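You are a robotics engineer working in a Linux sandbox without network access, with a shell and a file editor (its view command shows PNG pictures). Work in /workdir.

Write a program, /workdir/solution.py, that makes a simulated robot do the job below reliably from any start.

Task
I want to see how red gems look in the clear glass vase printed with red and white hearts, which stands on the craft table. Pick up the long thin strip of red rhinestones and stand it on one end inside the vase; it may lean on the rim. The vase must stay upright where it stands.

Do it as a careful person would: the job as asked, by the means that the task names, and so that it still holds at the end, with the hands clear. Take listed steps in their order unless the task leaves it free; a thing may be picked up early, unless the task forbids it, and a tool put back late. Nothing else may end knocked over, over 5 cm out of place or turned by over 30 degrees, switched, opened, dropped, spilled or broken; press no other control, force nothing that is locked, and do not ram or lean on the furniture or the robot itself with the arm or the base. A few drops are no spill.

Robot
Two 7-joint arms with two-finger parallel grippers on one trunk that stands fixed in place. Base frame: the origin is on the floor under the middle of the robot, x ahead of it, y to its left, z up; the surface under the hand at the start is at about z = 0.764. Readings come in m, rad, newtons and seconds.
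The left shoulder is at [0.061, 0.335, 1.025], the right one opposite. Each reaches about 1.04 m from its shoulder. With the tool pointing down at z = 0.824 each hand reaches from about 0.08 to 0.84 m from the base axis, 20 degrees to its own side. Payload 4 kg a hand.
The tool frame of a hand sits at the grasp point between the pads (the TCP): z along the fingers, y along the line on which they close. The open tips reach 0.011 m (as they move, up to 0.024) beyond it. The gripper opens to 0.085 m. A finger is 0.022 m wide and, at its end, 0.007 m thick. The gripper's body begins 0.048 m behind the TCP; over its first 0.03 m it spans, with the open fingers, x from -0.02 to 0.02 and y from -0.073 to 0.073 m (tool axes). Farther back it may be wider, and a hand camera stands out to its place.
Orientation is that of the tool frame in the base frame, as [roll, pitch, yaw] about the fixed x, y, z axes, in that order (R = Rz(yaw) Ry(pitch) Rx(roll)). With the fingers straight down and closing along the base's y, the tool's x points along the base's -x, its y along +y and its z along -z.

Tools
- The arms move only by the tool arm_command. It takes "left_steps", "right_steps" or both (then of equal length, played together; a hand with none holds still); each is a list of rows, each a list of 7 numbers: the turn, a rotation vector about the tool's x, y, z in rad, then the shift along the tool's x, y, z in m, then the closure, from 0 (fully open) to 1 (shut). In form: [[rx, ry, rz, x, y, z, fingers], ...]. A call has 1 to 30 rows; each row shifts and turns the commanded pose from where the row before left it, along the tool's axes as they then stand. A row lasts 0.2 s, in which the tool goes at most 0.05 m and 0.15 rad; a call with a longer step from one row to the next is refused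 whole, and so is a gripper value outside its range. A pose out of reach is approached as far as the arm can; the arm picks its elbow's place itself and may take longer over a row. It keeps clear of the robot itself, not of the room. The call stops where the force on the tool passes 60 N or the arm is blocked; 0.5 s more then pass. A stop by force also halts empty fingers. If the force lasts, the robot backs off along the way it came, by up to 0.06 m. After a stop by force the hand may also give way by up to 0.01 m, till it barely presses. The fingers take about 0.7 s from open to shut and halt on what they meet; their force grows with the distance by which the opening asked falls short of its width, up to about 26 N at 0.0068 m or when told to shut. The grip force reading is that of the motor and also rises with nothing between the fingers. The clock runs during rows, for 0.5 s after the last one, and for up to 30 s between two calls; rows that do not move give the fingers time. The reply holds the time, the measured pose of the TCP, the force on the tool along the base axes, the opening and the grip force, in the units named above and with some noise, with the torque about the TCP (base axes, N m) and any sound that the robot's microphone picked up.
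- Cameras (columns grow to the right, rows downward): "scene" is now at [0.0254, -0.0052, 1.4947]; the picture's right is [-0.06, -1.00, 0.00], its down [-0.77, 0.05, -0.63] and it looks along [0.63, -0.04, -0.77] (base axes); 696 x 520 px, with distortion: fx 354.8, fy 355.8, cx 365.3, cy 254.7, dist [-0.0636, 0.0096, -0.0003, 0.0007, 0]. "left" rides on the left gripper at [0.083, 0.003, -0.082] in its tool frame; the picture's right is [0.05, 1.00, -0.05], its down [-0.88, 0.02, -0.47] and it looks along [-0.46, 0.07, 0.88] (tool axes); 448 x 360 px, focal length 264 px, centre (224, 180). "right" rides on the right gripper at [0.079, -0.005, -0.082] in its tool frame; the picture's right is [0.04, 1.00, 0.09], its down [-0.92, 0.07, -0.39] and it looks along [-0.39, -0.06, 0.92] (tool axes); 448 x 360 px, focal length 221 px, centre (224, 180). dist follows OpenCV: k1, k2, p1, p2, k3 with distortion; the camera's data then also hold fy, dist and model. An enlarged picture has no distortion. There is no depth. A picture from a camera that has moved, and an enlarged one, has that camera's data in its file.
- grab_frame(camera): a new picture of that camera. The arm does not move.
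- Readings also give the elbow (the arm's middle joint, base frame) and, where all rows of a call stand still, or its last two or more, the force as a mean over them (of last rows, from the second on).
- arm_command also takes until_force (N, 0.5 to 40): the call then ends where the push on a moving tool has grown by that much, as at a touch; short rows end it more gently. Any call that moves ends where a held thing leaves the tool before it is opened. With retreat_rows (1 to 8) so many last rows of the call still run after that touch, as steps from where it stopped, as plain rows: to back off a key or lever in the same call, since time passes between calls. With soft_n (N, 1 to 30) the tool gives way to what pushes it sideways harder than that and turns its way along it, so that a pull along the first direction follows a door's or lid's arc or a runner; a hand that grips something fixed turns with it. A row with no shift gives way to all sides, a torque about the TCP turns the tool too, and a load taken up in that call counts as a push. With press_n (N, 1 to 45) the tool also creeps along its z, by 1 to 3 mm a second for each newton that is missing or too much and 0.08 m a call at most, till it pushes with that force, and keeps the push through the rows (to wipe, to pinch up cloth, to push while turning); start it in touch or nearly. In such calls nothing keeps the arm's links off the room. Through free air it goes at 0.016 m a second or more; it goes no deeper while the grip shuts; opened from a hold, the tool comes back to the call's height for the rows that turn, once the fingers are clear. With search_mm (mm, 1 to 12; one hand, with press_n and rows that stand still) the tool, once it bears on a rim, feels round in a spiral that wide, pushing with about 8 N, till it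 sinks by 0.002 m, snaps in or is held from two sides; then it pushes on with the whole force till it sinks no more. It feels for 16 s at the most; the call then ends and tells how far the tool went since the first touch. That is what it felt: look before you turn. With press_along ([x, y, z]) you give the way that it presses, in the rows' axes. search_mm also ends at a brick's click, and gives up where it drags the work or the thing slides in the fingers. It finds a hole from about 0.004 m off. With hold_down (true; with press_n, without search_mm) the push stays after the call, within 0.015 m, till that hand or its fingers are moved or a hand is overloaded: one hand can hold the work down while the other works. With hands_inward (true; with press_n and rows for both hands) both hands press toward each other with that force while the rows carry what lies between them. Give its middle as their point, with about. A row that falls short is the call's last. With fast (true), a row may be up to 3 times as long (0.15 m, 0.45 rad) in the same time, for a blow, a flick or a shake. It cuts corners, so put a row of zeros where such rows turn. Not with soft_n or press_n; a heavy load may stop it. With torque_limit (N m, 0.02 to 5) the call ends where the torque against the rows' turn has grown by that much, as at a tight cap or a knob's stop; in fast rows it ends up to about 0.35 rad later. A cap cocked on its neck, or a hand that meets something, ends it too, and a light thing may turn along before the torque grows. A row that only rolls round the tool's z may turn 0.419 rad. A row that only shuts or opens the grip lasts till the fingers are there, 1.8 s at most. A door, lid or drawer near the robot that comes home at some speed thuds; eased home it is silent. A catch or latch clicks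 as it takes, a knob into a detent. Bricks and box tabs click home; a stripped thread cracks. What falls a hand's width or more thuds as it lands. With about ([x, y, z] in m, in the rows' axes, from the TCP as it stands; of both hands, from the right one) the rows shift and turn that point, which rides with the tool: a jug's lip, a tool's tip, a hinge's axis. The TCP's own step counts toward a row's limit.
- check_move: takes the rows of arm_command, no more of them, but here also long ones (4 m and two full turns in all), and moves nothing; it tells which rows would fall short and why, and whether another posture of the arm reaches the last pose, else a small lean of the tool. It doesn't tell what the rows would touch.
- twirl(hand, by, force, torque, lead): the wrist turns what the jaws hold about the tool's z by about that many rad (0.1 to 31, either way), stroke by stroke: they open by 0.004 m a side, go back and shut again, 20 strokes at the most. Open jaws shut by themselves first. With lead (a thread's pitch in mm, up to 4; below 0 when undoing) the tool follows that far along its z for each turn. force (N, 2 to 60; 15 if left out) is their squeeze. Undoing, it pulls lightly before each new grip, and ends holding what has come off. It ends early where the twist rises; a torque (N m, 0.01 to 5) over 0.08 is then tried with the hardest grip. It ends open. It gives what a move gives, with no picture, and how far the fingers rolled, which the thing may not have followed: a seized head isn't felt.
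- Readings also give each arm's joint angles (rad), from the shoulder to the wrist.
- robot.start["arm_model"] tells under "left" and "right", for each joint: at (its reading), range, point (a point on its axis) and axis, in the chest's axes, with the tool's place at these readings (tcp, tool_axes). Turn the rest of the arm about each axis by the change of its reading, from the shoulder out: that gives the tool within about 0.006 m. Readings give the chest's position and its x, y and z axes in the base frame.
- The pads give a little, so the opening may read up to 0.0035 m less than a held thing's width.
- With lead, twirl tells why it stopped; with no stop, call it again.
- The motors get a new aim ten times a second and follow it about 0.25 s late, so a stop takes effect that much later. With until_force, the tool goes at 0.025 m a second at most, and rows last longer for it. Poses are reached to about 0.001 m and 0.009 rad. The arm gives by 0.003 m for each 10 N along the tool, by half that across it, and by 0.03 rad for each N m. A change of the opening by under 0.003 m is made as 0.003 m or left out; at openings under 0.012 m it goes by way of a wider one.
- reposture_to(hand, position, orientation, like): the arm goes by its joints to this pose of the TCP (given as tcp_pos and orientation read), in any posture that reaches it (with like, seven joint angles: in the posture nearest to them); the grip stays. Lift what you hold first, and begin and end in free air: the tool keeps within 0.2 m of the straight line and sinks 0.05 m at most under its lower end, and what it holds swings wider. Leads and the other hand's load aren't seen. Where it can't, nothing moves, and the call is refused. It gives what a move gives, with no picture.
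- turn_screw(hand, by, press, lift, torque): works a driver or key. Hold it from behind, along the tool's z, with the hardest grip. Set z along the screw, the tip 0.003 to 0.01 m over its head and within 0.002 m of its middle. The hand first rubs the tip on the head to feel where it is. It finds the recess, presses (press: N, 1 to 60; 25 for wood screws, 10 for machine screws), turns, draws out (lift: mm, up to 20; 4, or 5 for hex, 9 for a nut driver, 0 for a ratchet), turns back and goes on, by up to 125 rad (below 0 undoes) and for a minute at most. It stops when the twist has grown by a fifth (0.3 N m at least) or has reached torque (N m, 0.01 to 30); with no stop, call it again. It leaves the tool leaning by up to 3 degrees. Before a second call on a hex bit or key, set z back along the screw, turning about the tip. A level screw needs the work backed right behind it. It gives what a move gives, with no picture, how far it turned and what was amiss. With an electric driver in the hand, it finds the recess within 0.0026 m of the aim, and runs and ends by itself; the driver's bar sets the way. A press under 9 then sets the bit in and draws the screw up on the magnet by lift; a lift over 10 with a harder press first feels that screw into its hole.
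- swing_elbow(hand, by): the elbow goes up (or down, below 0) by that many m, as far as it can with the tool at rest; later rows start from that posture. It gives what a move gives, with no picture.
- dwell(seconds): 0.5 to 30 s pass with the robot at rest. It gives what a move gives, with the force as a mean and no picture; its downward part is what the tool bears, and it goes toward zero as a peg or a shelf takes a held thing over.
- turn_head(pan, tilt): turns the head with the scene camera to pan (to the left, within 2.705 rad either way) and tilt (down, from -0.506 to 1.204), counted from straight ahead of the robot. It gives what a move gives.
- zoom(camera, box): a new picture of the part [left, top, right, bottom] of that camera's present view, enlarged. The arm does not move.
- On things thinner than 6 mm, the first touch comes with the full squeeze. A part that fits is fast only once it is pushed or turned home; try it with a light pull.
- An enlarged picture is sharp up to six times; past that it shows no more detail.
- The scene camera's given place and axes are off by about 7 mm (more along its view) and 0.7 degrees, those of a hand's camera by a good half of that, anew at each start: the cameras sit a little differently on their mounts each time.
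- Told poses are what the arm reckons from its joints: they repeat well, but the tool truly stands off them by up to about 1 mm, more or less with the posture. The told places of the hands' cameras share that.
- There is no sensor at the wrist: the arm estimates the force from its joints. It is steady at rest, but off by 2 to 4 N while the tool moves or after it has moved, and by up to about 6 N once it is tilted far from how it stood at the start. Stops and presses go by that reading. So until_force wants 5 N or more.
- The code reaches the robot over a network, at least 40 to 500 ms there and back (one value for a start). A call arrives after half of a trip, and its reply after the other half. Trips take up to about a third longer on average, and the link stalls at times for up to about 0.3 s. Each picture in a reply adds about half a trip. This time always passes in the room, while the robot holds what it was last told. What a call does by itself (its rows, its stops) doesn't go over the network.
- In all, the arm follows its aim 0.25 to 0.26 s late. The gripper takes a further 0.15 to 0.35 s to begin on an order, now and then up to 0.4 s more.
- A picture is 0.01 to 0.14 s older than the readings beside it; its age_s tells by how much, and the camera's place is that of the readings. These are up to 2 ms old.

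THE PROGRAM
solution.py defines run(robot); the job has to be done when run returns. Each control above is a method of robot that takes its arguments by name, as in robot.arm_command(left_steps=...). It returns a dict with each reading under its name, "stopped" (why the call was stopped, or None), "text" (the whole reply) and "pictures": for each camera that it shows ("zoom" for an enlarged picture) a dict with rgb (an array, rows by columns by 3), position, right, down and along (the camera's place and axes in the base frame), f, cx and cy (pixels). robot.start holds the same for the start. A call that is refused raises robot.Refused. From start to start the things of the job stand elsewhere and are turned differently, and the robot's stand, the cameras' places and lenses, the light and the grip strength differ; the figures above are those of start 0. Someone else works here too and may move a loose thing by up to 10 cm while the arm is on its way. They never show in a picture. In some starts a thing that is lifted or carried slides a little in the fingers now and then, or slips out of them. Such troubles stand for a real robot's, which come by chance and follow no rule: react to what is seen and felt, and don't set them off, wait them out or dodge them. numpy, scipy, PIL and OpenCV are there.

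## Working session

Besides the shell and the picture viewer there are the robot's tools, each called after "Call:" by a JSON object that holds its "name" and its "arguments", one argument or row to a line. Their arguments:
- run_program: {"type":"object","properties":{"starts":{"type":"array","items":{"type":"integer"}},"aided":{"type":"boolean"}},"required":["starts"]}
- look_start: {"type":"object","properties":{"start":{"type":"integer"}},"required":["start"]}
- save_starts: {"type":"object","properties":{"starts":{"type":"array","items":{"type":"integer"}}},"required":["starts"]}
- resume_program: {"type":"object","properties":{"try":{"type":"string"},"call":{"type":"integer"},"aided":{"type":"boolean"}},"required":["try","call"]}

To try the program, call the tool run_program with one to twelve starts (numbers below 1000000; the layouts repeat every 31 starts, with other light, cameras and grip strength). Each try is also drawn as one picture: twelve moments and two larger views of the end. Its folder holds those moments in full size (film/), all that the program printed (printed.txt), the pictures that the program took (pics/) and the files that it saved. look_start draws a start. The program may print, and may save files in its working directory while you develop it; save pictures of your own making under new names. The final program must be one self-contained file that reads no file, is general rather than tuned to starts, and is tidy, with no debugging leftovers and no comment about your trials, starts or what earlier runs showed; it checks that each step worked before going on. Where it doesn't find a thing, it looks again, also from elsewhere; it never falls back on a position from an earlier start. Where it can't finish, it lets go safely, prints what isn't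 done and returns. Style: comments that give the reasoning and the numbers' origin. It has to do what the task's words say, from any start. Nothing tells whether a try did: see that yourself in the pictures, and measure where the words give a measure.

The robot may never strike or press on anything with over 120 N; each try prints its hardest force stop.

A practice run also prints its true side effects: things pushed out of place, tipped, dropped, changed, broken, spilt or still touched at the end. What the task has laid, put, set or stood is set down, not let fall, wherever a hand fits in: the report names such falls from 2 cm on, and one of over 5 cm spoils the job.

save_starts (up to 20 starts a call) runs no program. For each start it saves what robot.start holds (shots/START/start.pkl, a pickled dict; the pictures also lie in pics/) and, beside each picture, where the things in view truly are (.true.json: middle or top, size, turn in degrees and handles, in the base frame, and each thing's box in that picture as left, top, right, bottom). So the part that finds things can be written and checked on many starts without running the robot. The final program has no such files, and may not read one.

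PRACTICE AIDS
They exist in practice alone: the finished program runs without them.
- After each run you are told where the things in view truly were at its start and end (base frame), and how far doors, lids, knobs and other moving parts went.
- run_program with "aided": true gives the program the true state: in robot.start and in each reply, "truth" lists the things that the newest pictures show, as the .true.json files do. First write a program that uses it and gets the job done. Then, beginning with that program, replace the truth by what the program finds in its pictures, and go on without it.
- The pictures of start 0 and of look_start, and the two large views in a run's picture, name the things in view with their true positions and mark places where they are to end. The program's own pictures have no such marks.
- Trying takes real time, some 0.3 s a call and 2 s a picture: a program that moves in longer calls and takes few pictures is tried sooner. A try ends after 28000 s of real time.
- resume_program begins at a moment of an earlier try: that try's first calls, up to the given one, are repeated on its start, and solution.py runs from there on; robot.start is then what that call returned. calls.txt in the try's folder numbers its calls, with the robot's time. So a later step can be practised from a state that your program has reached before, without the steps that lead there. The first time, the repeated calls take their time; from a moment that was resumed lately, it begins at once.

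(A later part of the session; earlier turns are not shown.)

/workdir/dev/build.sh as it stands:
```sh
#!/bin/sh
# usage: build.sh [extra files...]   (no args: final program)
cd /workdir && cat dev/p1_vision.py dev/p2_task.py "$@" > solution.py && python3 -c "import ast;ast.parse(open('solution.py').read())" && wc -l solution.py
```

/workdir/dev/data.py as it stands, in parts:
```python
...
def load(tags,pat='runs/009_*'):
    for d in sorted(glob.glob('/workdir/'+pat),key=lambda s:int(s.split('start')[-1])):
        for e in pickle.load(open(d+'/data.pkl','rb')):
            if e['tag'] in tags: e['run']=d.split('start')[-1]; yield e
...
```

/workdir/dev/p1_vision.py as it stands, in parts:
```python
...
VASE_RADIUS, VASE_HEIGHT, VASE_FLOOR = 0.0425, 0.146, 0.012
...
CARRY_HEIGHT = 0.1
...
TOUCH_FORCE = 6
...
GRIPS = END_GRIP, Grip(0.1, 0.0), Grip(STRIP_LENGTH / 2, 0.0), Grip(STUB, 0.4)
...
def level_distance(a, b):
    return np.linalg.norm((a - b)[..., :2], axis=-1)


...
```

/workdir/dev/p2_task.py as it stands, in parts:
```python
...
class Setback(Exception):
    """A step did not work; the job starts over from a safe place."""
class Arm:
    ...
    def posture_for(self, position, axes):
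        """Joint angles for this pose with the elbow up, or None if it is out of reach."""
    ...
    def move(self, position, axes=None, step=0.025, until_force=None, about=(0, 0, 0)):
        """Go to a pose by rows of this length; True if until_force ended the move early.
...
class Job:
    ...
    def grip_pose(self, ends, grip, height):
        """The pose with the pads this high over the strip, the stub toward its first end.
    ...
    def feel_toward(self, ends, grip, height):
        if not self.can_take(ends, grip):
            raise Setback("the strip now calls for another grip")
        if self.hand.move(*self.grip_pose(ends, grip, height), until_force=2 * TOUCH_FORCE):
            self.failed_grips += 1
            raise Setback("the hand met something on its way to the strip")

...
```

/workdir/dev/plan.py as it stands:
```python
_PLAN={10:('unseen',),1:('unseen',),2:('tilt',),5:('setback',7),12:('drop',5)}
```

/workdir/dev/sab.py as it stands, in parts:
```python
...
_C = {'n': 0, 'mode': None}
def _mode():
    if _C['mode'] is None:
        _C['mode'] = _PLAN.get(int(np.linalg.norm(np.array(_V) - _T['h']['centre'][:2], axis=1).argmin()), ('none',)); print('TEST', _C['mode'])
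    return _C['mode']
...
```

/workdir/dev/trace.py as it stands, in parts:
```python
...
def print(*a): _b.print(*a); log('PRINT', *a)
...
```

```bash
cd /workdir && cat dev/p2_task.py
```

```text
# ------------------------------------------------------------------ motion

class Setback(Exception):
    """A step did not work; the job starts over from a safe place."""


class Arm:
    """One arm, moved by poses: the TCP's position and the tool's axes as columns."""

    def __init__(self, robot, side):
        self.robot, self.side = robot, side
        self.readings = robot.start
        self.model = robot.start["arm_model"][side]
        self.opening = FULL_OPENING
        self.aim = self.pose()  # the commanded pose, from which the next rows count

    def reading(self, name):
        return np.array(self.readings[f"{self.side}_{name}"])

    def pose(self):
        return (self.reading("tcp_pos"),
                Rotation.from_euler("xyz", self.reading("orientation")).as_matrix())

    def is_at(self, position, axes, distance, angle):
        now, now_axes = self.pose()
        return (np.linalg.norm(now - position) < distance
                and np.linalg.norm(turn_between(now_axes, axes)) < angle)

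    def pose_at(self, joints):
        position, axes = np.array(self.model["tcp"]), np.array(self.model["tool_axes"]).T
        turns = turn(np.array(self.model["axis"]) * (joints - self.model["at"])[:, None])
        for matrix, point in zip(turns[::-1], np.array(self.model["point"])[::-1]):
            position, axes = point + matrix @ (position - point), matrix @ axes
        chest = np.array(self.robot.start["chest axes"]).T
        return self.robot.start["chest position"] + chest @ position, chest @ axes

    def posture_for(self, position, axes):
        """Joint angles for this pose with the elbow up, or None if it is out of reach."""
        # The margins to the joints' limits leave room for the moves that follow.
        margin = np.array([0.15] * 6 + [0.35])
        low, high = np.array(self.model["range"]).T

        def misfit(joints):
            reached, reached_axes = self.pose_at(joints)
            # The two faint terms keep the arm's rolls small, and so the elbow up.
            return np.r_[reached - position, 0.3 * turn_between(axes, reached_axes),
                         0.004 * joints[2], 0.001 * joints[4]]

        fits = [least_squares(misfit, [0, 0.5, 0, 1.3, 0, bend, roll],
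                              bounds=(low + margin, high - margin), max_nfev=60)
                for bend, roll in ((1, -2.4), (1, 0), (1, 2.4), (-0.7, 0))]
        best = min(fits, key=lambda fit: fit.cost)
        return best.x if np.linalg.norm(best.fun[:6]) < 0.002 else None

    def arrive(self, position, axes):
        # Poses are reached to 0.001 and 0.009. An arm well off that counts from where it is.
        self.aim = (position, axes) if self.is_at(position, axes, 0.003, 0.02) else self.pose()
        if self.readings["stopped"]:
            raise Setback(f"the {self.side} arm {self.readings['stopped']}")
        if not self.is_at(position, axes, 0.008, 0.05):
            raise Setback(f"the {self.side} arm fell short of its aim")

    def reposture(self, position, axes):
        joints = self.posture_for(position, axes)
        if joints is None:
            raise Setback(f"a pose is out of the {self.side} arm's reach")
        self.readings = self.robot.reposture_to(
            hand=self.side, position=position.tolist(), like=joints.tolist(),
            orientation=Rotation.from_matrix(axes).as_euler("xyz").tolist())
        self.arrive(position, axes)

    def send(self, steps, **options):
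        rows = [[*map(float, step), 1 - self.opening / FULL_OPENING] for step in steps]
        for first in range(0, len(rows), 30):
            self.readings = self.robot.arm_command(
                **{f"{self.side}_steps": rows[first:first + 30]}, **options)
            if self.readings["stopped"]:
                return

    def move(self, position, axes=None, step=0.025, until_force=None, about=(0, 0, 0)):
        """Go to a pose by rows of this length; True if until_force ended the move early.

        The point about (tool axes) goes straight, and the tool turns the short way.
        """
        start, start_axes = self.aim
        axes = start_axes if axes is None else axes
        way = turn_between(start_axes, axes)
        first, last = start + start_axes @ about, position + axes @ about
        angle = np.linalg.norm(way)
        length = np.linalg.norm(last - first) + angle * np.linalg.norm(about)
        # A row may turn by 0.15; 0.12 leaves a margin.
        shares = np.linspace(0, 1, int(max(length / step, angle / 0.12)) + 2)[:, None]
        frames = start_axes @ turn(shares * way)
        points = first + shares * (last - first) - frames @ about
        steps = [[*(shares[1] * way), *(frame.T @ shift)]
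                 for frame, shift in zip(frames, np.diff(points, axis=0))]
        self.send(steps, **({"until_force": until_force} if until_force else {}))
        if until_force and self.readings["stopped"]:
            self.aim = self.pose()
            return True
        if until_force and self.is_at(position, axes, 0.015, 0.08):
            # A touch too light for a stop bends a level wrist that far, while the aim stands.
            self.aim = position, axes
        else:
            self.arrive(position, axes)
        return False

    def set_opening(self, opening):
        if opening != self.opening:
            self.opening = opening
            # The gripper may begin 0.75 s late: four more rows let it settle.
            self.send(np.zeros((5, 6)))

    def squeeze(self):
        """The grip force as a mean of three readings, as each has 0.4 N of noise."""
        forces = [self.reading("grasp_force")]
        for _ in range(2):
            self.send(np.zeros((1, 6)))
            forces.append(self.reading("grasp_force"))
        return np.mean(forces)


# --------------------------------------------------------------------- job

class Job:
    """The steps of the job, and what has been found out so far."""

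    def __init__(self, robot):
        self.robot = robot
        self.hand, self.watcher = Arm(robot, "right"), Arm(robot, "left")
        self.table = STATED_TABLE
        self.touches = []        # heights at which the fingertips have met the table
        self.vase = None         # the middle of its foot
        self.watched = None      # the place for which the left camera is posted
        self.hanging = None      # length from the pinch to the free end, while held
        self.swing = 0.0         # how far the strip has turned between the pads
        self.failed_grips = 0    # since the last good one
        self.was_over_vase = False

    def over(self, point, height=0.0):
        return at_height(point, self.table + height)

    def travel_point(self, position):
        """High on the way to position, and near enough for the fingers to point down there."""
        return self.over(RIGHT_SHOULDER + 0.45 * level(position - RIGHT_SHOULDER), TRAVEL_HEIGHT)

    def grab(self, camera):
        return self.robot.grab_frame(camera=camera)["pictures"][camera]

    def zoom(self, camera, pixel, focal_length):
        lens = self.robot.start["pictures"][camera]
        size = np.array(lens["rgb"].shape[1::-1])
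        half = size / 2 * min(1, lens["f"] / focal_length)
        centre = np.clip(pixel, half, size - half)
        box = [round(float(edge)) for edge in (*(centre - half), *(centre + half))]
        return self.robot.zoom(camera=camera, box=box)["pictures"]["zoom"]

    # The vase

    def post_watcher(self):
        """Aim the left camera at the vase's mouth, from the left and about 35 degrees above."""
        lens, (position, axes) = self.grab("left"), self.watcher.pose()
        # It stands off farther for a vase on the right, to stay out of the right arm's way.
        aside = max(0.3, 0.23 - self.vase[1])
        camera = self.vase + [-0.2, aside, 0.19 + 0.7 * aside]
        look = unit(self.over(self.vase, VASE_HEIGHT) - camera)
        aimed = Rotation.align_vectors([look, level(np.cross(look, UP))],
                                       [axes.T @ lens["along"], [0, 1, 0]],
                                       weights=[100, 1])[0].as_matrix()
        near = self.watched is not None and np.linalg.norm(self.vase - self.watched) < 0.16
        go = self.watcher.move if near else self.watcher.reposture
        self.watched = None
        go(camera - aimed @ axes.T @ (lens["position"] - position), aimed)
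        self.watched = self.vase

    def side_view(self):
        lens = self.robot.start["pictures"]["left"]
        # About a pixel per mm at the vase; the camera is 0.1 behind the TCP.
        distance = np.linalg.norm(self.over(self.watched, VASE_HEIGHT) - self.watcher.pose()[0])
        return self.zoom("left", (lens["cx"], lens["cy"]), 950 * round(distance + 0.1, 2))

    def sight_vase(self, picture):
        """Whether the picture clearly shows the vase upright, and its likeliest place."""
        # The search is wider than the 0.1 by which someone may have moved it.
        hearts, foot = find_hearts(picture, self.over(self.vase), 0.15)
        outline, foot = fit_vase_outline(picture, foot)
        # About half of the clear glass's outline shows as edges; clutter matches under a third.
        return outline > 0.33 and hearts + outline > 0.7, foot

    def watch_vase(self):
        """Follow the vase with the left camera; its picture, or None if it isn't there."""
        for _ in range(3):
            if self.watched is None or np.linalg.norm(self.vase - self.watched) > 0.05:
                self.post_watcher()
            picture = self.side_view()
            clear, self.vase = self.sight_vase(picture)
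            if np.linalg.norm(self.vase - self.watched) <= 0.05:
                return picture if clear else None
        return None

    def vase_guesses(self):
        """Places worth a close look: the last, those with hearts, then all within reach."""
        if self.vase is not None:
            yield self.vase
        for y in (0.0, -0.25, 0.25):
            # At this focal length a heart is 7 px wide, and a view spans 0.6 m.
            spot = self.over([0.85, y])
            pixel = project(self.robot.start["pictures"]["scene"], spot + VASE_HEIGHT / 2 * UP)
            score, foot = find_hearts(self.zoom("scene", pixel, 1200), spot, 0.35)
            # The flowered boxes get up to 0.6.
            if score > 0.65:
                yield foot
        for x in (0.9, 0.7):
            for y in (0.2, 0.0, -0.2):
                yield self.over([x, y])

    def locate_vase(self):
        for guess in self.vase_guesses():
            self.vase = guess
            picture = self.watch_vase()
            if picture is not None:
                return picture
        self.vase = None
        raise Setback("the vase was not found")

    def strip_stands(self):
        """Find the upright vase: does the strip stand in it?"""
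        picture = self.locate_vase()
        # A line through the printed hearts is red for about half its length.
        return self.was_over_vase and standing_score(picture, self.vase) > 0.72

    # The strip on the table

    def strip_views(self):
        yield self.grab("right")
        yield self.grab("scene")
        for y in (-0.2, 0.0):
            # From here the hand's camera looks ahead over all that the arm can reach.
            self.hand.reposture(self.over([0.4, y], TRAVEL_HEIGHT), axes_from([-1, 0, 0], -UP))
            yield self.grab("right")
            yield self.grab("scene")

    def locate_strip(self):
        best_score, best_ends = 0.0, None
        for picture in self.strip_views():
            score, ends = find_strip(picture, self.over([0.65, -0.1]), 0.45)
            if score > 0.65 * STRIP_LENGTH:
                return ends
            if score > best_score:
                best_score, best_ends = score, ends
        # Other lines on the table, such as the brush, are worth a third of it at most.
        if best_score < 0.4 * STRIP_LENGTH:
            raise Setback("the strip was not found")
        return best_ends

    def grip_pose(self, ends, grip, height):
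        """The pose with the pads this high over the strip, the stub toward its first end.

        The tool's x points at that end, so the camera looks back along the strip.
        """
        along = level(ends[1] - ends[0])
        axes = axes_from(-along, -UP) @ turn([0, -grip.tilt, 0])
        return self.over(ends[0] + grip.stub * along, height) - axes @ PINCH, axes

    def can_take(self, ends, grip):
        position, axes = self.grip_pose(ends, grip, CARRY_HEIGHT)
        # The gripper's body spans 0.073 to each side, the camera about 0.05.
        body, camera = position + np.array([[0, 0, -0.06], [0.08, 0, -0.08]]) @ axes.T
        return (level_distance(body, self.vase) > VASE_RADIUS + 0.075
                and level_distance(camera, self.vase) > VASE_RADIUS + 0.06
                and self.hand.posture_for(position, axes) is not None)

    def plan_grip(self, ends):
        """The ends, with the stub's end first, and the best grip that is possible."""
        # The end nearer to the robot's middle is also the one farther from the clutter.
        choices = sorted((ends, ends[::-1]), key=lambda choice: np.linalg.norm(choice[0]))
        # After two failures at one end, the other gets its turn.
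        if self.failed_grips % 3 == 2:
            choices.reverse()
        for grip in GRIPS:
            for choice in choices:
                if self.can_take(choice, grip):
                    return choice, grip
        raise Setback("the strip can't be reached")

    def look_again(self, ends):
        """The strip's ends, in the same order, from a hand's length above it."""
        score, seen = find_strip(self.grab("right"), self.over(ends.mean(0)), 0.25)
        if score < 0.35 * STRIP_LENGTH:
            raise Setback("the strip is no longer where it was")
        return seen if (seen[1] - seen[0]) @ (ends[1] - ends[0]) > 0 else seen[::-1]

    def look_closely(self, ends, grip):
        """The first end and a point farther along, from just above the strip."""
        along = level(ends[1] - ends[0])
        angles = np.arctan2(along[1], along[0]) + np.radians(np.arange(-10, 10.1, 0.5))
        centre = self.over(ends[0] + (grip.stub + 0.02) * along)
        score, seen = find_strip(self.grab("right"), centre, 0.12, 0.001, angles)
        # So close, the view may hold no more than 0.08 of it, partly shaded by the fingers.
        if score < 0.03:
            raise Setback("the strip is no longer under the hand")
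        if grip.stub > STUB:
            # The end is out of view, so this look only tells the strip's line.
            along = level(seen[1] - seen[0])
            seen += (ends[0] - seen[0]) @ along * along
        return seen

    def offset_from_pinch(self, ends, grip):
        """How far along and across the strip its wanted pinch lies from the pads' middle."""
        position, axes = self.hand.pose()
        along = level(ends[1] - ends[0])
        offset = ends[0] + grip.stub * along - position - axes @ PINCH
        return offset @ along, offset @ np.cross(UP, along)

    def touch_table(self):
        # The aim puts the fingertips 0.025 under the table as it is known, twice its doubt.
        aim = self.over(self.hand.aim[0], FINGER_REACH - 0.025)
        if not self.hand.move(aim, step=0.002, until_force=TOUCH_FORCE):
            raise Setback("the fingers did not meet the table")

    def feel_toward(self, ends, grip, height):
        if not self.can_take(ends, grip):
            raise Setback("the strip now calls for another grip")
        if self.hand.move(*self.grip_pose(ends, grip, height), until_force=2 * TOUCH_FORCE):
            self.failed_grips += 1
            raise Setback("the hand met something on its way to the strip")

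    def straddle(self, ends, grip):
        """Set the fingertips on the table on both sides of the strip; gives the stub."""
        position, axes = self.grip_pose(ends, grip, HOVER_HEIGHT)
        self.hand.reposture(self.travel_point(position), axes)
        self.hand.move(position, axes, step=0.04)
        # Someone may move the strip meanwhile, so the hand looks anew after each move.
        for _ in range(3):
            ends = self.look_again(ends)
            if np.hypot(*self.offset_from_pinch(ends, grip)) < 0.03:
                break
            self.feel_toward(ends, grip, HOVER_HEIGHT)
        # This leaves 12 mm on each side, twice the camera's error.
        self.hand.set_opening(STRIP_WIDTH + 0.024)
        for _ in range(4):
            self.feel_toward(ends, grip, 0.03)
            ends = self.look_closely(ends, grip)
            if np.hypot(*self.offset_from_pinch(ends, grip)) < 0.005:
                break
        self.failed_grips += 1
        self.touch_table()
        touched = self.hand.pose()[0][2] - FINGER_REACH
        # Touches repeat within about 2 mm; the stated height is good to 0.01.
        if touched > self.table + (0.004 if self.touches else 0.02):
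            raise Setback("the fingers stopped above the table")
        self.touches.append(touched)
        self.table = min(self.touches)
        along, across = self.offset_from_pinch(self.look_closely(ends, grip), grip)
        if abs(along) > 0.012 or abs(across) > 0.008:
            raise Setback("the strip does not lie between the fingers")
        return grip.stub - along

    def pinch(self):
        """Close on the strip with a few newtons.

        Only the last 3 mm of the pads hold it, and a hard squeeze pops it out.
        The jaws press with 20 N from 1 mm under its width on and miss an order
        by some tenths of a mm, so they try until the force is right.
        """
        opening = STRIP_WIDTH - 0.0005
        for count in range(20):
            self.hand.set_opening(opening)
            force = self.hand.squeeze()
            if 2 < force < 8 + count / 4:
                return
            if force <= 2 and self.hand.reading("grip_width") < 0.8 * STRIP_WIDTH:
                # It may lie on its edge. Held by its faces, it stands any squeeze.
                self.hand.set_opening(STRIP_THICKNESS - 0.001)
                if self.hand.squeeze() > 2:
                    return
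                break
            opening += 0.0001 if force > 2 else -0.0001
            # Changes of under 3 mm aren't made, so each try comes from wider.
            self.hand.set_opening(STRIP_WIDTH + 0.005)
        raise Setback("the fingers got no good hold of the strip")

    def holds_strip(self):
        # Empty jaws read 0 N give or take 0.4; the pinch began with 2 N or more.
        return self.hanging is not None and (self.hand.reading("grasp_force") > 1.8
                                             or self.hand.squeeze() > 0.8)

    def carry(self, position, axes=None, **options):
        self.hand.move(position, axes, **options)
        if not self.holds_strip():
            raise Setback("the strip slipped out of the fingers")

    def draw_nearer(self, ends):
        """Tilted pads hold by a corner only: enough to drag the strip, not to carry it."""
        # Along its own line, where it sweeps nothing aside, and only 0.02 more than it takes.
        back = level(ends[0] - ends[1])
        for way in np.arange(0.02, 0.13, 0.02):
            if self.can_take(ends + way * back, END_GRIP):
                break
        position = self.hand.aim[0] + 0.005 * UP
        self.carry(position)
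        self.carry(position + (way + 0.02) * back, step=0.01)

    def take_strip(self):
        """Get hold of the strip near an end, after laying it within easy reach if need be."""
        for _ in range(3):
            ends, grip = self.plan_grip(self.locate_strip())
            stub = self.straddle(ends, grip)
            self.pinch()
            self.hanging, self.swing, self.failed_grips = STRIP_LENGTH - stub, 0.0, 0
            if grip == END_GRIP:
                return
            if grip.tilt:
                self.draw_nearer(ends)
            else:
                self.lift_to_turning_place()
            self.touch_table()
            self.let_go()
        raise Setback("the strip's ends stay out of reach")

    # The strip in the hand

    def approach(self):
        """The level way in which the fingers point at the vase.

        It starts before the chest rather than at the shoulder, which keeps the
        forearm off the tall things along the right wall.
        """
        return level(self.vase - [0.3, -0.14, 0.0])

    def turning_pose(self, x, height):
        """Fingers down, with the level strip's middle over the turning place."""
        position = TURNING_PLACE + (self.hanging - STRIP_LENGTH / 2) * x
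        return self.over(position, height + FINGER_REACH), axes_from(x, -UP)

    def lift_to_turning_place(self):
        """Gives the strip's height: over the vase only if that stands near its way or its turn."""
        position, axes = self.hand.aim
        x = level(axes[:, 0])
        shares = np.linspace(0, 1, 20)[:, None]
        swept = (position + (STRIP_LENGTH * shares[:, None] - self.hanging) * x
                 + (self.turning_pose(x, 0)[0] - position) * shares)
        gap = min(level_distance(swept, self.vase).min(),
                  level_distance(TURNING_PLACE, self.vase) - STRIP_LENGTH / 2) - VASE_RADIUS
        height = CARRY_HEIGHT if gap > TIP_CLEARANCE else VASE_HEIGHT + 0.03
        self.carry(position + height * UP, step=0.02)
        self.carry(*self.turning_pose(x, height))
        return height

    def swing_round(self):
        """Lift the strip and turn it till its free end points back at the robot."""
        height = self.lift_to_turning_place()
        axes = self.hand.aim[1]
        # Of the two ways round, take the one that unwinds the wrist's last joint.
        angle = turn_between(axes, axes_from(self.approach(), -UP))[2]
        angle += 2 * np.pi * round((self.hand.reading("joint angles")[6] - angle) / (2 * np.pi))
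        for share in (0.5, 1.0):
            self.carry(*self.turning_pose(turn(-share * angle * UP) @ level(axes[:, 0]), height),
                       about=(STRIP_LENGTH / 2 - self.hanging, 0, 0))

    def hanging_pose(self, tip, lean=(0, 0, 0)):
        """Fingers level, the strip's free end at tip, its top leaning by this level vector."""
        strip = turn(np.cross(UP, lean)) @ axes_from(UP, self.approach())
        axes = strip @ turn([0, -self.swing, 0])
        return tip + self.hanging * strip[:, 0] - axes @ PINCH, axes

    def vase_has_moved(self, picture):
        outline, foot = fit_vase_outline(picture, self.vase)
        # The fit repeats within about 5 mm, and the mouth leaves 35 mm round the strip.
        return outline < 0.3 or np.linalg.norm(foot - self.vase) > 0.012

    def line_up(self, height, empty_view):
        """Bring the free end over the vase's middle, both as the left camera sees them.

        Gives the length that is seen to hang, or None if the vase has been moved.
        """
        for _ in range(4):
            self.carry(*self.hanging_pose(self.over(self.vase, height)))
            picture = self.side_view()
            if self.vase_has_moved(picture):
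                return None
            position, axes = self.hand.pose()
            pinch = position + axes @ PINCH
            seen, tip = find_hanging_tip(picture, empty_view, pinch, axes)
            # About 0.12 of the strip is in this view.
            if seen < 0.03:
                raise Setback("the strip is not seen to hang from the fingers")
            if level_distance(tip, self.vase) < VASE_RADIUS / 4:
                return np.linalg.norm(tip - pinch)
            up, _, ahead = axes.T @ (tip - pinch)
            self.swing = np.arctan2(ahead, -up)
            # Making up for more would bring the wrist down among the things on the table.
            if self.swing < -0.25:
                break
        raise Setback("the strip has turned too far in the fingers")

    def hang_into_vase(self):
        """Tip the strip upright and lower it through the mouth; gives the length that hangs."""
        height = VASE_HEIGHT + TIP_CLEARANCE
        for _ in range(4):
            # It waits beside the vase, for a picture of the place without it.
            waiting = self.over(self.vase - 0.15 * self.approach(), height)
            self.carry(*self.hanging_pose(waiting), step=0.02)
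            empty_view = self.watch_vase()
            if empty_view is None:
                break
            self.was_over_vase = True
            seen_length = self.line_up(height, empty_view)
            if seen_length is None:
                continue
            inside = self.over(self.vase, VASE_FLOOR + TIP_CLEARANCE)
            self.carry(*self.hanging_pose(inside), step=0.015)
            if not self.vase_has_moved(self.side_view()):
                return seen_length
            self.carry(*self.hanging_pose(self.over(self.vase, height)))
        raise Setback("the vase is no longer where it was")

    def set_down(self, seen_length):
        """Feel for the vase's floor, then lean the strip toward the rim."""
        floor = self.over(self.vase, VASE_FLOOR)
        # Aim 0.01 too deep, and deeper if it has slid up: on the floor it either stops the
        # arm or slides in the light pinch. It is upright, so it can't shove the vase aside.
        aim = self.hanging_pose(floor - (0.01 + np.clip(self.hanging - seen_length, 0, 0.05)) * UP)
        for _ in range(3):
            self.hand.move(*aim, step=0.0025, until_force=TOUCH_FORCE)
            position, axes = self.hand.pose()
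            self.hanging = (position + axes @ PINCH - floor)[2]
            # The seen length is good to 0.01; a stop above that may be the reading's drift.
            if self.hanging < seen_length + 0.01:
                break
        # No more than the whole strip can hang; let go from higher up, it would fall.
        if self.hanging > STRIP_LENGTH:
            raise Setback("the strip stopped above the vase's floor")
        # It leans to the left, away from the wall, with its foot just off the floor.
        # The foot goes a little the other way, which keeps the strip 0.015 off the rim.
        left = np.cross(UP, self.approach())
        self.carry(*self.hanging_pose(floor + 0.004 * UP))
        self.carry(*self.hanging_pose(floor + 0.004 * UP - 0.012 * left, LEAN * left),
                   step=0.01, about=axes.T @ (floor - position))

    def let_go(self):
        """Open, back off along the fingers, and rise."""
        position, axes = self.hand.aim
        if points_down(axes):
            # Among the things on the table the fingers open only a little, and go as they came.
            self.hand.set_opening(max(self.hand.opening, 0.03))
            clear = self.over(position, max(position[2] - self.table, HOVER_HEIGHT + FINGER_REACH))
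            away = self.travel_point(position)
        else:
            self.hand.set_opening(FULL_OPENING)
            clear = position - 0.12 * axes[:, 2] + 0.04 * UP
            away = self.over(clear, TRAVEL_HEIGHT)
        self.hanging = None
        if position[2] < self.table + TRAVEL_HEIGHT - 0.01:
            self.hand.move(clear, step=0.02)
            self.hand.move(away, step=0.04)
        self.hand.set_opening(FULL_OPENING)

    def put_back(self):
        """Lay the held strip down on the table."""
        position, axes = self.hand.aim
        if not points_down(axes):
            # It hangs, perhaps in the vase: draw it out, and back toward the robot.
            position = self.over(position, VASE_HEIGHT + STRIP_LENGTH + 0.01)
            self.carry(position)
            self.carry(at_height(TURNING_PLACE + 0.15 * level(axes[:, 2]), position[2]))
            self.carry(*self.turning_pose(level(axes[:, 2]), CARRY_HEIGHT), step=0.02)
        self.touch_table()

    def make_safe(self):
        if self.holds_strip():
            self.put_back()
        self.let_go()

    def attempt(self):
        self.make_safe()
        # A strip that was let go, or lost over the vase, may be standing already.
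        if self.strip_stands():
            return
        self.take_strip()
        self.swing_round()
        self.set_down(self.hang_into_vase())
        self.let_go()
        if not self.strip_stands():
            raise Setback("the strip is not seen to stand in the vase")


def run(robot):
    job = Job(robot)
    for _ in range(ATTEMPTS):
        try:
            job.attempt()
            print("Done: the strip stands in the vase.")
            return
        except (Setback, robot.Refused) as trouble:
            print(f"Setback: {trouble}.")
    try:
        job.make_safe()
    except (Setback, robot.Refused) as trouble:
        print(f"The right hand could not be freed: {trouble}.")
    print("Not done: the strip is not seen to stand in the vase.")
```

```bash
cd /workdir && cat dev/trace.py; echo ------; cat dev/sab.py; echo -----; cat dev/plan.py; echo -----; cat dev/sum.py; echo ----; cat dev/lg
```

```text
# ---- development tracing (not part of the final program)
import builtins as _b, pickle as _pk, time as _tm, traceback as _tb
np.set_printoptions(precision=4, suppress=True, linewidth=200)
_LOG = open('log.txt', 'w'); _DATA = []; _T = {}; _S = {'tag': [], 'job': None}
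def log(*a): _b.print(*a, file=_LOG, flush=True)
def print(*a): _b.print(*a); log('PRINT', *a)
def _short(v):
    if isinstance(v, dict): return '<pic>'
    if isinstance(v, tuple): return ' '.join(_short(x) for x in v)
    if isinstance(v, (float, np.floating)): return '%.4f' % v
    return str(v).replace('\n', '')
def _truth(o):
    for t in o.get('truth', []) or []:
        if t['name'] == 'heart print vase' and 'h' in _T and (t['centre'], t.get('yaw')) != (_T['h']['centre'], _T['h'].get('yaw')): log('VASE MOVED in next call', t['centre'], t.get('yaw'), t.get('tilt'))
        if t['name'] in ('rhinestone strip', 'heart print vase'): _T[t['name'][0]] = t
def _wrap(f, name):
    def g(*a, **k):
        t = _tm.process_time(); _S['tag'].append(name)
        if a and isinstance(a[0], Job): _S['job'] = a[0]; log('>', name)
        try: r = f(*a, **k)
        finally: _S['tag'].pop()
        if r is not None: log('  =', name, _short(r), '(%.1fs)' % (_tm.process_time() - t))
        if name in _VIS: _DATA.append(dict(tag=name, ctx=list(_S['tag']), args=a, result=r, T=dict(_T)))
        return r
    return g
_VIS = ['find_strip', 'find_hearts', 'fit_vase_outline', 'find_hanging_tip', 'standing_score']
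for _n in _VIS: globals()[_n] = _wrap(globals()[_n], _n)
for _n in ['post_watcher', 'locate_vase', 'watch_vase', 'locate_strip', 'plan_grip', 'look_again', 'look_closely', 'offset_from_pinch', 'touch_table', 'straddle', 'pinch', 'swing_round', 'hang_into_vase', 'line_up', 'set_down', 'let_go', 'put_back', 'strip_stands']:
    if hasattr(Job, _n): setattr(Job, _n, _wrap(getattr(Job, _n), _n))
Arm.squeeze = _wrap(Arm.squeeze, 'squeeze')
class _Proxy:
    def __init__(s, r): s._r = r; s.start = r.start; s.Refused = r.Refused; _truth(r.start)
    def __getattr__(s, n):
        def f(**k):
            o = getattr(s._r, n)(**k); _truth(o)
            if n in ('grab_frame', 'zoom'):
                log('   ', n, k, *[(t['centre'], t.get('yaw'), t.get('foot_top_z')) for t in _T.values()])
            elif 'time' in o:
                h = k.get('hand') or ('left' if 'left_steps' in k else 'right')
                log('   ', n[:3], h[0], o['time'], o[h + '_tcp_pos'], 'F', o[h + '_contact_force'], 'w', o[h + '_grip_width'], o[h + '_grasp_force'], 'q', o[h + '_joint angles'], 'e', o[h + '_elbow'], o['stopped'] or '', *[l for l in o['text'].split('\n') if not l.startswith(('left', 'right', 'time', 'chest', 'head', 'stopped'))])
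            return o
        return f
_run = run
def run(robot):
    try: _run(_Proxy(robot))
    except Exception: log(_tb.format_exc()); raise
    finally: _pk.dump(_DATA, open('data.pkl', 'wb'))
------

_V = [(0.938,0.012),(0.844,-0.055),(0.911,0.073),(0.86,-0.096),(0.894,0.127),(0.96,-0.072),(0.978,-0.098),(0.956,-0.093),(0.903,-0.24),(0.913,0.035),(0.819,-0.117),(0.86,-0.109),(0.95,0.11),(0.897,-0.015),(0.901,-0.084),(0.976,-0.071)]
_C = {'n': 0, 'mode': None}
def _mode():
    if _C['mode'] is None:
        _C['mode'] = _PLAN.get(int(np.linalg.norm(np.array(_V) - _T['h']['centre'][:2], axis=1).argmin()), ('none',)); print('TEST', _C['mode'])
    return _C['mode']
_carry = Job.carry
def _c(self, *a, **k):
    _C['n'] += 1; m = _mode()
    if m[0] == 'swing' and _C['n'] == 5: self.swing = m[1]
    if m[0] == 'dropmove' and _C['n'] == m[1]: self.hand.opening = .0125
    _carry(self, *a, **k)
    if m[0] == 'drop' and _C['n'] == m[1]:
        self.hand.set_opening(.0125); self.hand.set_opening(.0075); _carry(self, *a, **k)
    if m[0] == 'setback' and _C['n'] == m[1]: raise Setback('test')
Job.carry = _c
_plan = Job.plan_grip
def _p(self, ends):
    e, t = _plan(self, ends)
    if _mode()[0] == 'tilt' and not _C['n']: t = 0.4
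    if _mode()[0] == 'far' and not _C['n']: e = e[::-1]
    return e, t
Job.plan_grip = _p
_guess = Job.vase_guesses
def _g(self):
    for v in _guess(self):
        if _mode()[0] == 'blind' and not _C['n'] and not np.allclose(v[:2], v[:2].round(1)): continue
        yield v
Job.vase_guesses = _g
_swing = Job.swing_round
def _s(self):
    _swing(self)
    if _mode()[0] == 'vaseoff' and _C['n'] == 4:
        self.vase = self.vase + [*_mode()[1:], 0]; self.post_watcher()
Job.swing_round = _s
_stand = standing_score
def standing_score(*a):
    return _stand(*a) * (_mode()[0] != 'unseen')
-----
_PLAN={10:('unseen',),1:('unseen',),2:('tilt',),5:('setback',7),12:('drop',5)}
-----
import sys,glob,re
for d in sorted(glob.glob(f'/workdir/runs/{sys.argv[1]}_*'),key=lambda s:(s.split('_start')[0],int(s.split('start')[-1]))):
    t=open(d+'/log.txt').read(); g=lambda n:' '.join('%.2f'%float(x) for x in re.findall(r'= %s (\S+)'%n,t))
    sd=t.split('> set_down')[-1].split('\n')[1] if '> set_down' in t else ''
    print(d.split('/')[-1],'| H',g('find_hearts'),'| O',g('fit_vase_outline'),'| S',g('find_strip'),'\n    sq',g('squeeze'),'| stub',re.findall(r'= straddle (\S+)',t),'| tip',g('find_hanging_tip'),re.findall(r'= line_up (\S+)',t),'| stand',g('standing_score'),'| floorstop' if 'stopped' in sd else '', [x for x in re.findall(r'PRINT (.*)',t) if not x.startswith('Done')])
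----
#!/bin/sh
sed -e 's/ q \[.*\] e \[[^]]*\]//' -e "s/{'camera': '\([a-z]*\)'[^}]*}/\1/" -e 's/ ([0-9.]*s)$//' /workdir/runs/$1/log.txt | cut -c1-${2:-170}
```

```bash
cd /workdir && python3 - <<'E'
p='dev/p2_task.py'
s=open(p).read()
old=s[s.index("    def can_take(self, ends, grip):"):s.index("    def plan_grip")]
new='''    def gap_to_vase(self, position, axes):
        # The gripper's body spans 0.073 to each side, the camera about 0.05.
        parts = position + np.array([[0, 0, -0.06], [0.08, 0, -0.08]]) @ axes.T
        return min(level_distance(parts, self.vase) - [0.073, 0.05]) - VASE_RADIUS

    def can_take(self, ends, grip):
        pose = self.grip_pose(ends, grip, CARRY_HEIGHT)
        # Seen from afar, the strip's place is good to about 0.01.
        return self.gap_to_vase(*pose) > 0.015 and self.hand.posture_for(*pose) is not None

'''
s=s.replace(old,new)
old=s[s.index("    def feel_toward(self, ends, grip, height):"):s.index("            self.failed_grips += 1\n            raise Setback(\"the hand met")]
new='''    def feel_toward(self, ends, grip, height):
        pose = self.grip_pose(ends, grip, height)
        if self.gap_to_vase(*pose) < 0:
            raise Setback("the strip has been moved too near to the vase for this grip")
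        if self.hand.move(*pose, until_force=2 * TOUCH_FORCE):
'''
s=s.replace(old,new)
open(p,'w').write(s)
E
ls shots | tr '\n' ' '; python3 - <<'E'
import json,glob
V={}
for k in range(31):
    fs=glob.glob(f'/workdir/shots/{k}/**/*scene*.true.json',recursive=True)
    if not fs: print(k,'none'); continue
    d=json.load(open(fs[0]))
    th=d if isinstance(d,list) else d.get('things',d)
    o={}
    for t in th:
        if t['name'] in('heart print vase','rhinestone strip'): o[t['name'][0]]=(t['centre'],t.get('yaw'))
    print(k,o)
E
```

```text
0 1 10 11 12 13 14 15 2 3 4 5 6 7 8 9 0 {'r': ([0.625, -0.15, 0.765], 174.0), 'h': ([0.938, 0.012, 0.837], -169.0)}
1 {'r': ([0.66, -0.097, 0.77], 179.0), 'h': ([0.844, -0.055, 0.842], -84.0)}
2 {'r': ([0.785, -0.186, 0.758], -3.0), 'h': ([0.911, 0.073, 0.829], -83.0)}
3 {'r': ([0.673, -0.228, 0.756], -1.0), 'h': ([0.86, -0.096, 0.827], -102.0)}
4 {'r': ([0.651, -0.095, 0.762], 29.0), 'h': ([0.894, 0.127, 0.833], 174.0)}
5 {'r': ([0.619, -0.143, 0.754], 12.0), 'h': ([0.96, -0.072, 0.826], -37.0)}
6 {'r': ([0.637, -0.165, 0.759], -2.0), 'h': ([0.978, -0.098, 0.831], -158.0)}
7 {'r': ([0.639, -0.202, 0.765], -13.0), 'h': ([0.956, -0.093, 0.837], 89.0)}
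8 {'r': ([0.586, -0.18, 0.753], 168.0), 'h': ([0.903, -0.24, 0.825], 153.0)}
9 {'r': ([0.83, -0.114, 0.759], 174.0), 'h': ([0.913, 0.035, 0.831], -58.0)}
10 {'r': ([0.606, -0.186, 0.758], 164.0), 'h': ([0.819, -0.117, 0.829], 96.0)}
11 {'r': ([0.587, -0.127, 0.753], -41.0), 'h': ([0.86, -0.109, 0.824], 79.0)}
12 {'r': ([0.601, -0.093, 0.751], 165.0), 'h': ([0.95, 0.11, 0.823], -28.0)}
13 {'r': ([0.637, -0.201, 0.77], 0.0), 'h': ([0.897, -0.015, 0.841], -144.0)}
14 {'r': ([0.623, -0.124, 0.76], -136.0), 'h': ([0.901, -0.084, 0.831], -8.0)}
15 {'r': ([0.632, -0.251, 0.755], -152.0), 'h': ([0.976, -0.071, 0.826], 84.0)}
16 none
17 none
18 none
19 none
20 none
21 none
22 none
23 none
24 none
25 none
26 none
27 none
28 none
29 none
30 none
```

```bash
cd /workdir && python3 - <<'E'
p='dev/sab.py'
s=open(p).read()
s=s.replace("""        _C['mode'] = _PLAN.get(int(np.linalg.norm(np.array(_V) - _T['h']['centre'][:2], axis=1).argmin()), ('none',)); print('TEST', _C['mode'])""",
"""        d = np.linalg.norm(np.array(_V) - _T['h']['centre'][:2], axis=1)
        _C['mode'] = _PLAN.get(int(d.argmin()) if d.min() < 0.004 else -1, ('none',)); print('TEST', _C['mode'])""")
s=s.replace("t = 0.4\n","t = GRIPS[3]\n    if _mode()[0] == 'grip' and not _C['n']: t = GRIPS[_mode()[1]]\n")
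open(p,'w').write(s)
E
echo "_PLAN={0:('grip',1),4:('grip',2),2:('tilt',)}" > dev/plan.py
sed -i "s/'put_back', 'strip_stands'\]/'put_back', 'strip_stands', 'lift_to_turning_place']/" dev/trace.py
dev/build.sh dev/trace.py dev/sab.py dev/plan.py
```

```text
1027 solution.py
```

Call:
{"name": "run_program", "arguments": {
  "starts": [0,4,2,58,27,59],
  "aided": true
}}

```text
start 0: the program ran to its end; ended at 140 s after 69 calls; force stops 0; side effects: none; picture: runs/020_start0/film.png
truly, at the start (base frame, m): rhinestone strip middle [0.625, -0.15, 0.765], turned 174.0 degrees; heart print vase middle [0.938, 0.012, 0.837], turned -169.0 degrees; string art plaque middle [0.702, -0.39, 0.917], turned 174.0 degrees
truly, at the end (base frame, m): rhinestone strip middle [0.929, 0.036, 0.893], turned 100.0 degrees; heart print vase middle [0.938, 0.012, 0.837], turned -169.0 degrees; gem bowl middle [0.88, 0.198, 0.803], turned -65.0 degrees; teaspoon middle [0.712, 0.235, 0.771], turned 16.0 degrees; white paper sheet middle [0.782, 0.4, 0.764], its own corners [[0.638, 0.502, 0.764], [0.647, 0.287, 0.764], [0.926, 0.299, 0.764], [0.916, 0.514, 0.764]], 100% lying open; white paper strip middle [0.698, 0.056, 0.764], its own corners [[0.647, 0.198, 0.764], [0.625, -0.076, 0.764], [0.75, -0.086, 0.764], [0.772, 0.188, 0.764]], 100% lying open; paint dish middle [0.982, 0.346, 0.777], turned -138.0 degrees; LED tea light middle [1.074, 0.264, 0.781], turned -46.0 degrees; LED tea light middle [1.06, 0.129, 0.781], turned -138.0 degrees; jar lid middle [1.13, 0.161, 0.83], turned -106.0 degrees; large wooden heart middle [1.032, 0.435, 0.767], turned -82.0 degrees; sponge middle [0.718, 0.576, 0.78]; flat back gem middle [0.902, 0.566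, 0.77], turned 137.0 degrees; mixing cup middle [1.128, 0.351, 0.787], turned -103.0 degrees; pearl bead jar middle [1.13, 0.161, 0.799], turned -106.0 degrees
truly, parts that move: butterfly box flap turns from 0 (shut) to 95 (open) degrees: -0 at the start, -0 to -0 on the way, -0 at the end; butterfly box lid turns from 0 (shut) to 115 (open) degrees: -0 at the start, -0 to -0 on the way, -0 at the end
TEST ('grip', 1)
Done: the strip stands in the vase.

start 4: the program ran to its end; ended at 180 s after 85 calls; force stops 0; side effects: none; picture: runs/020_start4/film.png
truly, at the start (base frame, m): rhinestone strip middle [0.651, -0.095, 0.762], turned 29.0 degrees; heart print vase middle [0.894, 0.127, 0.833], turned 174.0 degrees; string art plaque middle [0.779, -0.279, 0.918], turned 180.0 degrees
truly, at the end (base frame, m): rhinestone strip middle [0.885, 0.151, 0.889], turned -68.0 degrees; heart print vase middle [0.894, 0.127, 0.833], turned 174.0 degrees; teaspoon middle [0.692, 0.333, 0.768], turned 13.0 degrees; gem bowl middle [0.844, 0.31, 0.8], turned -34.0 degrees; white paper sheet middle [0.72, 0.511, 0.761], its own corners [[0.565, 0.593, 0.761], [0.601, 0.381, 0.761], [0.876, 0.428, 0.761], [0.839, 0.641, 0.761]], 100% lying open; white paper strip middle [0.682, 0.159, 0.761], its own corners [[0.613, 0.293, 0.761], [0.626, 0.018, 0.761], [0.751, 0.024, 0.761], [0.738, 0.299, 0.761]], 100% lying open; paint dish middle [0.921, 0.465, 0.774], turned -102.0 degrees; sponge middle [0.635, 0.677, 0.777]; LED tea light middle [0.975, 0.282, 0.778], turned -64.0 degrees; paint brush middle [0.8, -0.144, 0.765], turned -20.0 degrees; string art plaque middle [0.779, -0.279, 0.918], turned 180.0 degrees; flat back gem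 middle [0.84, 0.677, 0.768], turned -40.0 degrees; rinse cup middle [1.048, 0.438, 0.803], turned -46.0 degrees; flat back gem middle [0.82, 0.691, 0.768], turned 145.0 degrees; butterfly box flap middle [0.798, -0.232, 0.816], turned to -0.0 degrees (shut 0.0, open 95.0); LED tea light middle [1.033, 0.333, 0.778], turned -126.0 degrees
truly, parts that move: butterfly box flap turns from 0 (shut) to 95 (open) degrees: -0 at the start, -0 to -0 on the way, -0 at the end; butterfly box lid turns from 0 (shut) to 115 (open) degrees: -0 at the start, -0 to -0 on the way, -0 at the end; bead case lid turns from 0 (shut) to 130 (open) degrees: -0 at the start, -0 to -0 on the way, -0 at the end
TEST ('grip', 2)
Done: the strip stands in the vase.

start 2: the program ran to its end; ended at 92 s after 53 calls; force stops 0; side effects: none; picture: runs/020_start2/film.png
truly, at the start (base frame, m): rhinestone strip middle [0.785, -0.186, 0.758], turned -3.0 degrees; heart print vase middle [0.911, 0.073, 0.829], turned -83.0 degrees; string art plaque middle [0.698, -0.379, 0.914], turned 164.0 degrees; white paper strip middle [0.671, 0.062, 0.757], its own corners [[0.614, 0.202, 0.757], [0.603, -0.073, 0.757], [0.728, -0.078, 0.757], [0.739, 0.197, 0.757]], 100% lying open
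truly, at the end (base frame, m): rhinestone strip middle [0.909, 0.099, 0.885], turned -88.0 degrees; heart print vase middle [0.911, 0.073, 0.829], turned -83.0 degrees; teaspoon middle [0.707, 0.25, 0.764], turned 18.0 degrees; white paper sheet middle [0.741, 0.409, 0.757], its own corners [[0.593, 0.505, 0.757], [0.611, 0.29, 0.757], [0.889, 0.313, 0.757], [0.871, 0.529, 0.757]], 100% lying open; gem bowl middle [0.864, 0.21, 0.796], turned -131.0 degrees; white paper strip middle [0.671, 0.062, 0.757], its own corners [[0.614, 0.202, 0.757], [0.603, -0.073, 0.757], [0.728, -0.078, 0.757], [0.739, 0.197, 0.757]], 100% lying open; paint dish middle [0.968, 0.306, 0.77], turned -92.0 degrees; sponge middle [0.67, 0.582, 0.773]; large wooden heart middle [0.981, 0.434, 0.759], turned -69.0 degrees; flat back gem middle [0.856, 0.581, 0.763], turned 140.0 degrees; rinse cup middle [1.06, 0.348, 0.799], turned -35.0 degrees; LED tea light middle [1.014, 0.218, 0.774], turned -109.0 degrees; LED tea light middle [1.017, 0.148, 0.774], turned -64.0 degrees; gem tray middle [0.88, 0.589, 0.763], turned -88.0 degrees; flat back gem middle [0.862, 0.604, 0.763], turned 103.0 degrees; flat back gem middle [0.905, 0.592, 0.763], turned 29.0 degrees
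truly, parts that move: butterfly box flap turns from 0 (shut) to 95 (open) degrees: -0 at the start, -0 to -0 on the way, -0 at the end; butterfly box lid turns from 0 (shut) to 115 (open) degrees: -0 at the start, -0 to -0 on the way, -0 at the end; bead case lid turns from 0 (shut) to 130 (open) degrees: -0 at the start, -0 to -0 on the way, -0 at the end; rose print box flap turns from 0 (shut) to 95 (open) degrees: 0 at the start, 0 to 0 on the way, 0 at the end; easel strut turns from 0 (shut) to 45 (open) degrees: 45.2 at the start, 45.2 to 45.2 on the way, 45.2 at the end
TEST ('tilt',)
Done: the strip stands in the vase.

start 58: the program ran to its end; ended at 153 s after 91 calls; force stops 0; side effects: none; picture: runs/020_start58/film.png
truly, at the start (base frame, m): rhinestone strip middle [0.624, -0.115, 0.762], turned 2.0 degrees; heart print vase middle [0.602, -0.229, 0.834], turned 96.0 degrees; string art plaque middle [0.645, -0.396, 0.92], turned 168.0 degrees; easel strut middle [0.637, -0.435, 0.896], turned to 45.2 degrees (shut 0.0, open 45.0); white paper strip middle [0.65, 0.051, 0.761], its own corners [[0.604, 0.195, 0.761], [0.571, -0.078, 0.761], [0.695, -0.093, 0.761], [0.728, 0.18, 0.761]], 100% lying open
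truly, at the end (base frame, m): rhinestone strip middle [0.607, -0.204, 0.89], turned -110.0 degrees; heart print vase middle [0.602, -0.229, 0.834], turned 96.0 degrees; string art plaque middle [0.645, -0.396, 0.92], turned 168.0 degrees; butterfly box flap middle [0.674, -0.355, 0.817], turned to -0.0 degrees (shut 0.0, open 95.0); butterfly box lid middle [0.668, -0.429, 0.846], turned to -0.0 degrees (shut 0.0, open 115.0); white paper strip middle [0.65, 0.051, 0.761], its own corners [[0.604, 0.195, 0.761], [0.571, -0.078, 0.761], [0.695, -0.093, 0.761], [0.728, 0.18, 0.761]], 100% lying open
truly, parts that move: easel strut turns from 0 (shut) to 45 (open) degrees: 45.2 at the start, 45.2 to 45.2 on the way, 45.2 at the end; butterfly box flap turns from 0 (shut) to 95 (open) degrees: -0 at the start, -0 to -0 on the way, -0 at the end; butterfly box lid turns from 0 (shut) to 115 (open) degrees: -0 at the start, -0 to -0 on the way, -0 at the end; bead case lid turns from 0 (shut) to 130 (open) degrees: -0 at the start, -0 to -0 on the way, -0 at the end
TEST ('none',)
Setback: the strip slipped out of the fingers.
Done: the strip stands in the vase.

start 27: the program ran to its end; ended at 91 s after 38 calls; force stops 0; side effects: none; picture: runs/020_start27/film.png
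truly, at the start (base frame, m): rhinestone strip middle [0.624, -0.115, 0.762], turned 2.0 degrees; heart print vase middle [0.602, -0.229, 0.834], turned 96.0 degrees; string art plaque middle [0.645, -0.397, 0.92], turned 168.0 degrees; easel strut middle [0.637, -0.435, 0.896], turned to 45.2 degrees (shut 0.0, open 45.0); butterfly box lid middle [0.667, -0.429, 0.846], turned to -0.0 degrees (shut 0.0, open 115.0); butterfly box flap middle [0.674, -0.355, 0.817], turned to -0.0 degrees (shut 0.0, open 95.0)
truly, at the end (base frame, m): rhinestone strip middle [0.613, -0.206, 0.889], turned -116.0 degrees; heart print vase middle [0.602, -0.229, 0.834], turned 96.0 degrees; string art plaque middle [0.645, -0.397, 0.92], turned 168.0 degrees; butterfly box flap middle [0.674, -0.355, 0.817], turned to -0.0 degrees (shut 0.0, open 95.0); butterfly box lid middle [0.667, -0.429, 0.846], turned to -0.0 degrees (shut 0.0, open 115.0); white paper strip middle [0.65, 0.051, 0.761], its own corners [[0.604, 0.195, 0.761], [0.571, -0.078, 0.761], [0.695, -0.093, 0.761], [0.728, 0.18, 0.761]], 100% lying open; paint brush middle [0.754, -0.267, 0.765], turned 33.0 degrees
truly, parts that move: easel strut turns from 0 (shut) to 45 (open) degrees: 45.2 at the start, 45.2 to 45.2 on the way, 45.2 at the end; butterfly box lid turns from 0 (shut) to 115 (open) degrees: -0 at the start, -0 to -0 on the way, -0 at the end; butterfly box flap turns from 0 (shut) to 95 (open) degrees: -0 at the start, -0 to -0 on the way, -0 at the end; bead case lid turns from 0 (shut) to 130 (open) degrees: -0 at the start, -0 to -0 on the way, -0 at the end
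TEST ('none',)
Done: the strip stands in the vase.

start 59: the program ran to its end; ended at 115 s after 69 calls; force stops 0; side effects: none; picture: runs/020_start59/film.png
truly, at the start (base frame, m): rhinestone strip middle [0.586, -0.203, 0.765], turned -36.0 degrees; heart print vase middle [0.757, -0.218, 0.836], turned -174.0 degrees; string art plaque middle [0.625, -0.386, 0.924], turned 160.0 degrees; easel strut middle [0.611, -0.424, 0.899], turned to 45.2 degrees (shut 0.0, open 45.0); white paper strip middle [0.645, 0.048, 0.764], its own corners [[0.605, 0.194, 0.764], [0.561, -0.078, 0.764], [0.684, -0.098, 0.764], [0.728, 0.174, 0.764]], 100% lying open; butterfly box lid middle [0.642, -0.422, 0.849], turned to -0.0 degrees (shut 0.0, open 115.0)
truly, at the end (base frame, m): rhinestone strip middle [0.758, -0.192, 0.892], turned -94.0 degrees; heart print vase middle [0.757, -0.218, 0.836], turned -174.0 degrees; string art plaque middle [0.625, -0.386, 0.924], turned 160.0 degrees; butterfly box flap middle [0.659, -0.349, 0.819], turned to -0.0 degrees (shut 0.0, open 95.0); butterfly box lid middle [0.642, -0.422, 0.849], turned to -0.0 degrees (shut 0.0, open 115.0); paint brush middle [0.757, -0.302, 0.767], turned -5.0 degrees; white paper strip middle [0.645, 0.048, 0.764], its own corners [[0.605, 0.194, 0.764], [0.561, -0.078, 0.764], [0.684, -0.098, 0.764], [0.728, 0.174, 0.764]], 100% lying open; butterfly box middle [0.643, -0.42, 0.805], turned 167.0 degrees; round bead case middle [0.818, -0.483, 0.903], turned -95.0 degrees; teaspoon middle [0.695, 0.226, 0.77], turned -9.0 degrees; bead case lid middle [0.816, -0.506, 0.921], turned to -0.0 degrees (shut 0.0, open 130.0)
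truly, parts that move: easel strut turns from 0 (shut) to 45 (open) degrees: 45.2 at the start, 45.2 to 45.2 on the way, 45.2 at the end; butterfly box lid turns from 0 (shut) to 115 (open) degrees: -0 at the start, -0 to -0 on the way, -0 at the end; butterfly box flap turns from 0 (shut) to 95 (open) degrees: -0 at the start, -0 to -0 on the way, -0 at the end; bead case lid turns from 0 (shut) to 130 (open) degrees: -0 at the start, -0 to -0 on the way, -0 at the end; rose print box flap turns from 0 (shut) to 95 (open) degrees: 0 at the start, 0 to 0 on the way, 0 at the end; rose print box lid turns from 0 (shut) to 115 (open) degrees: -0 at the start, -0 to -0 on the way, -0 at the end
TEST ('none',)
Done: the strip stands in the vase.
```

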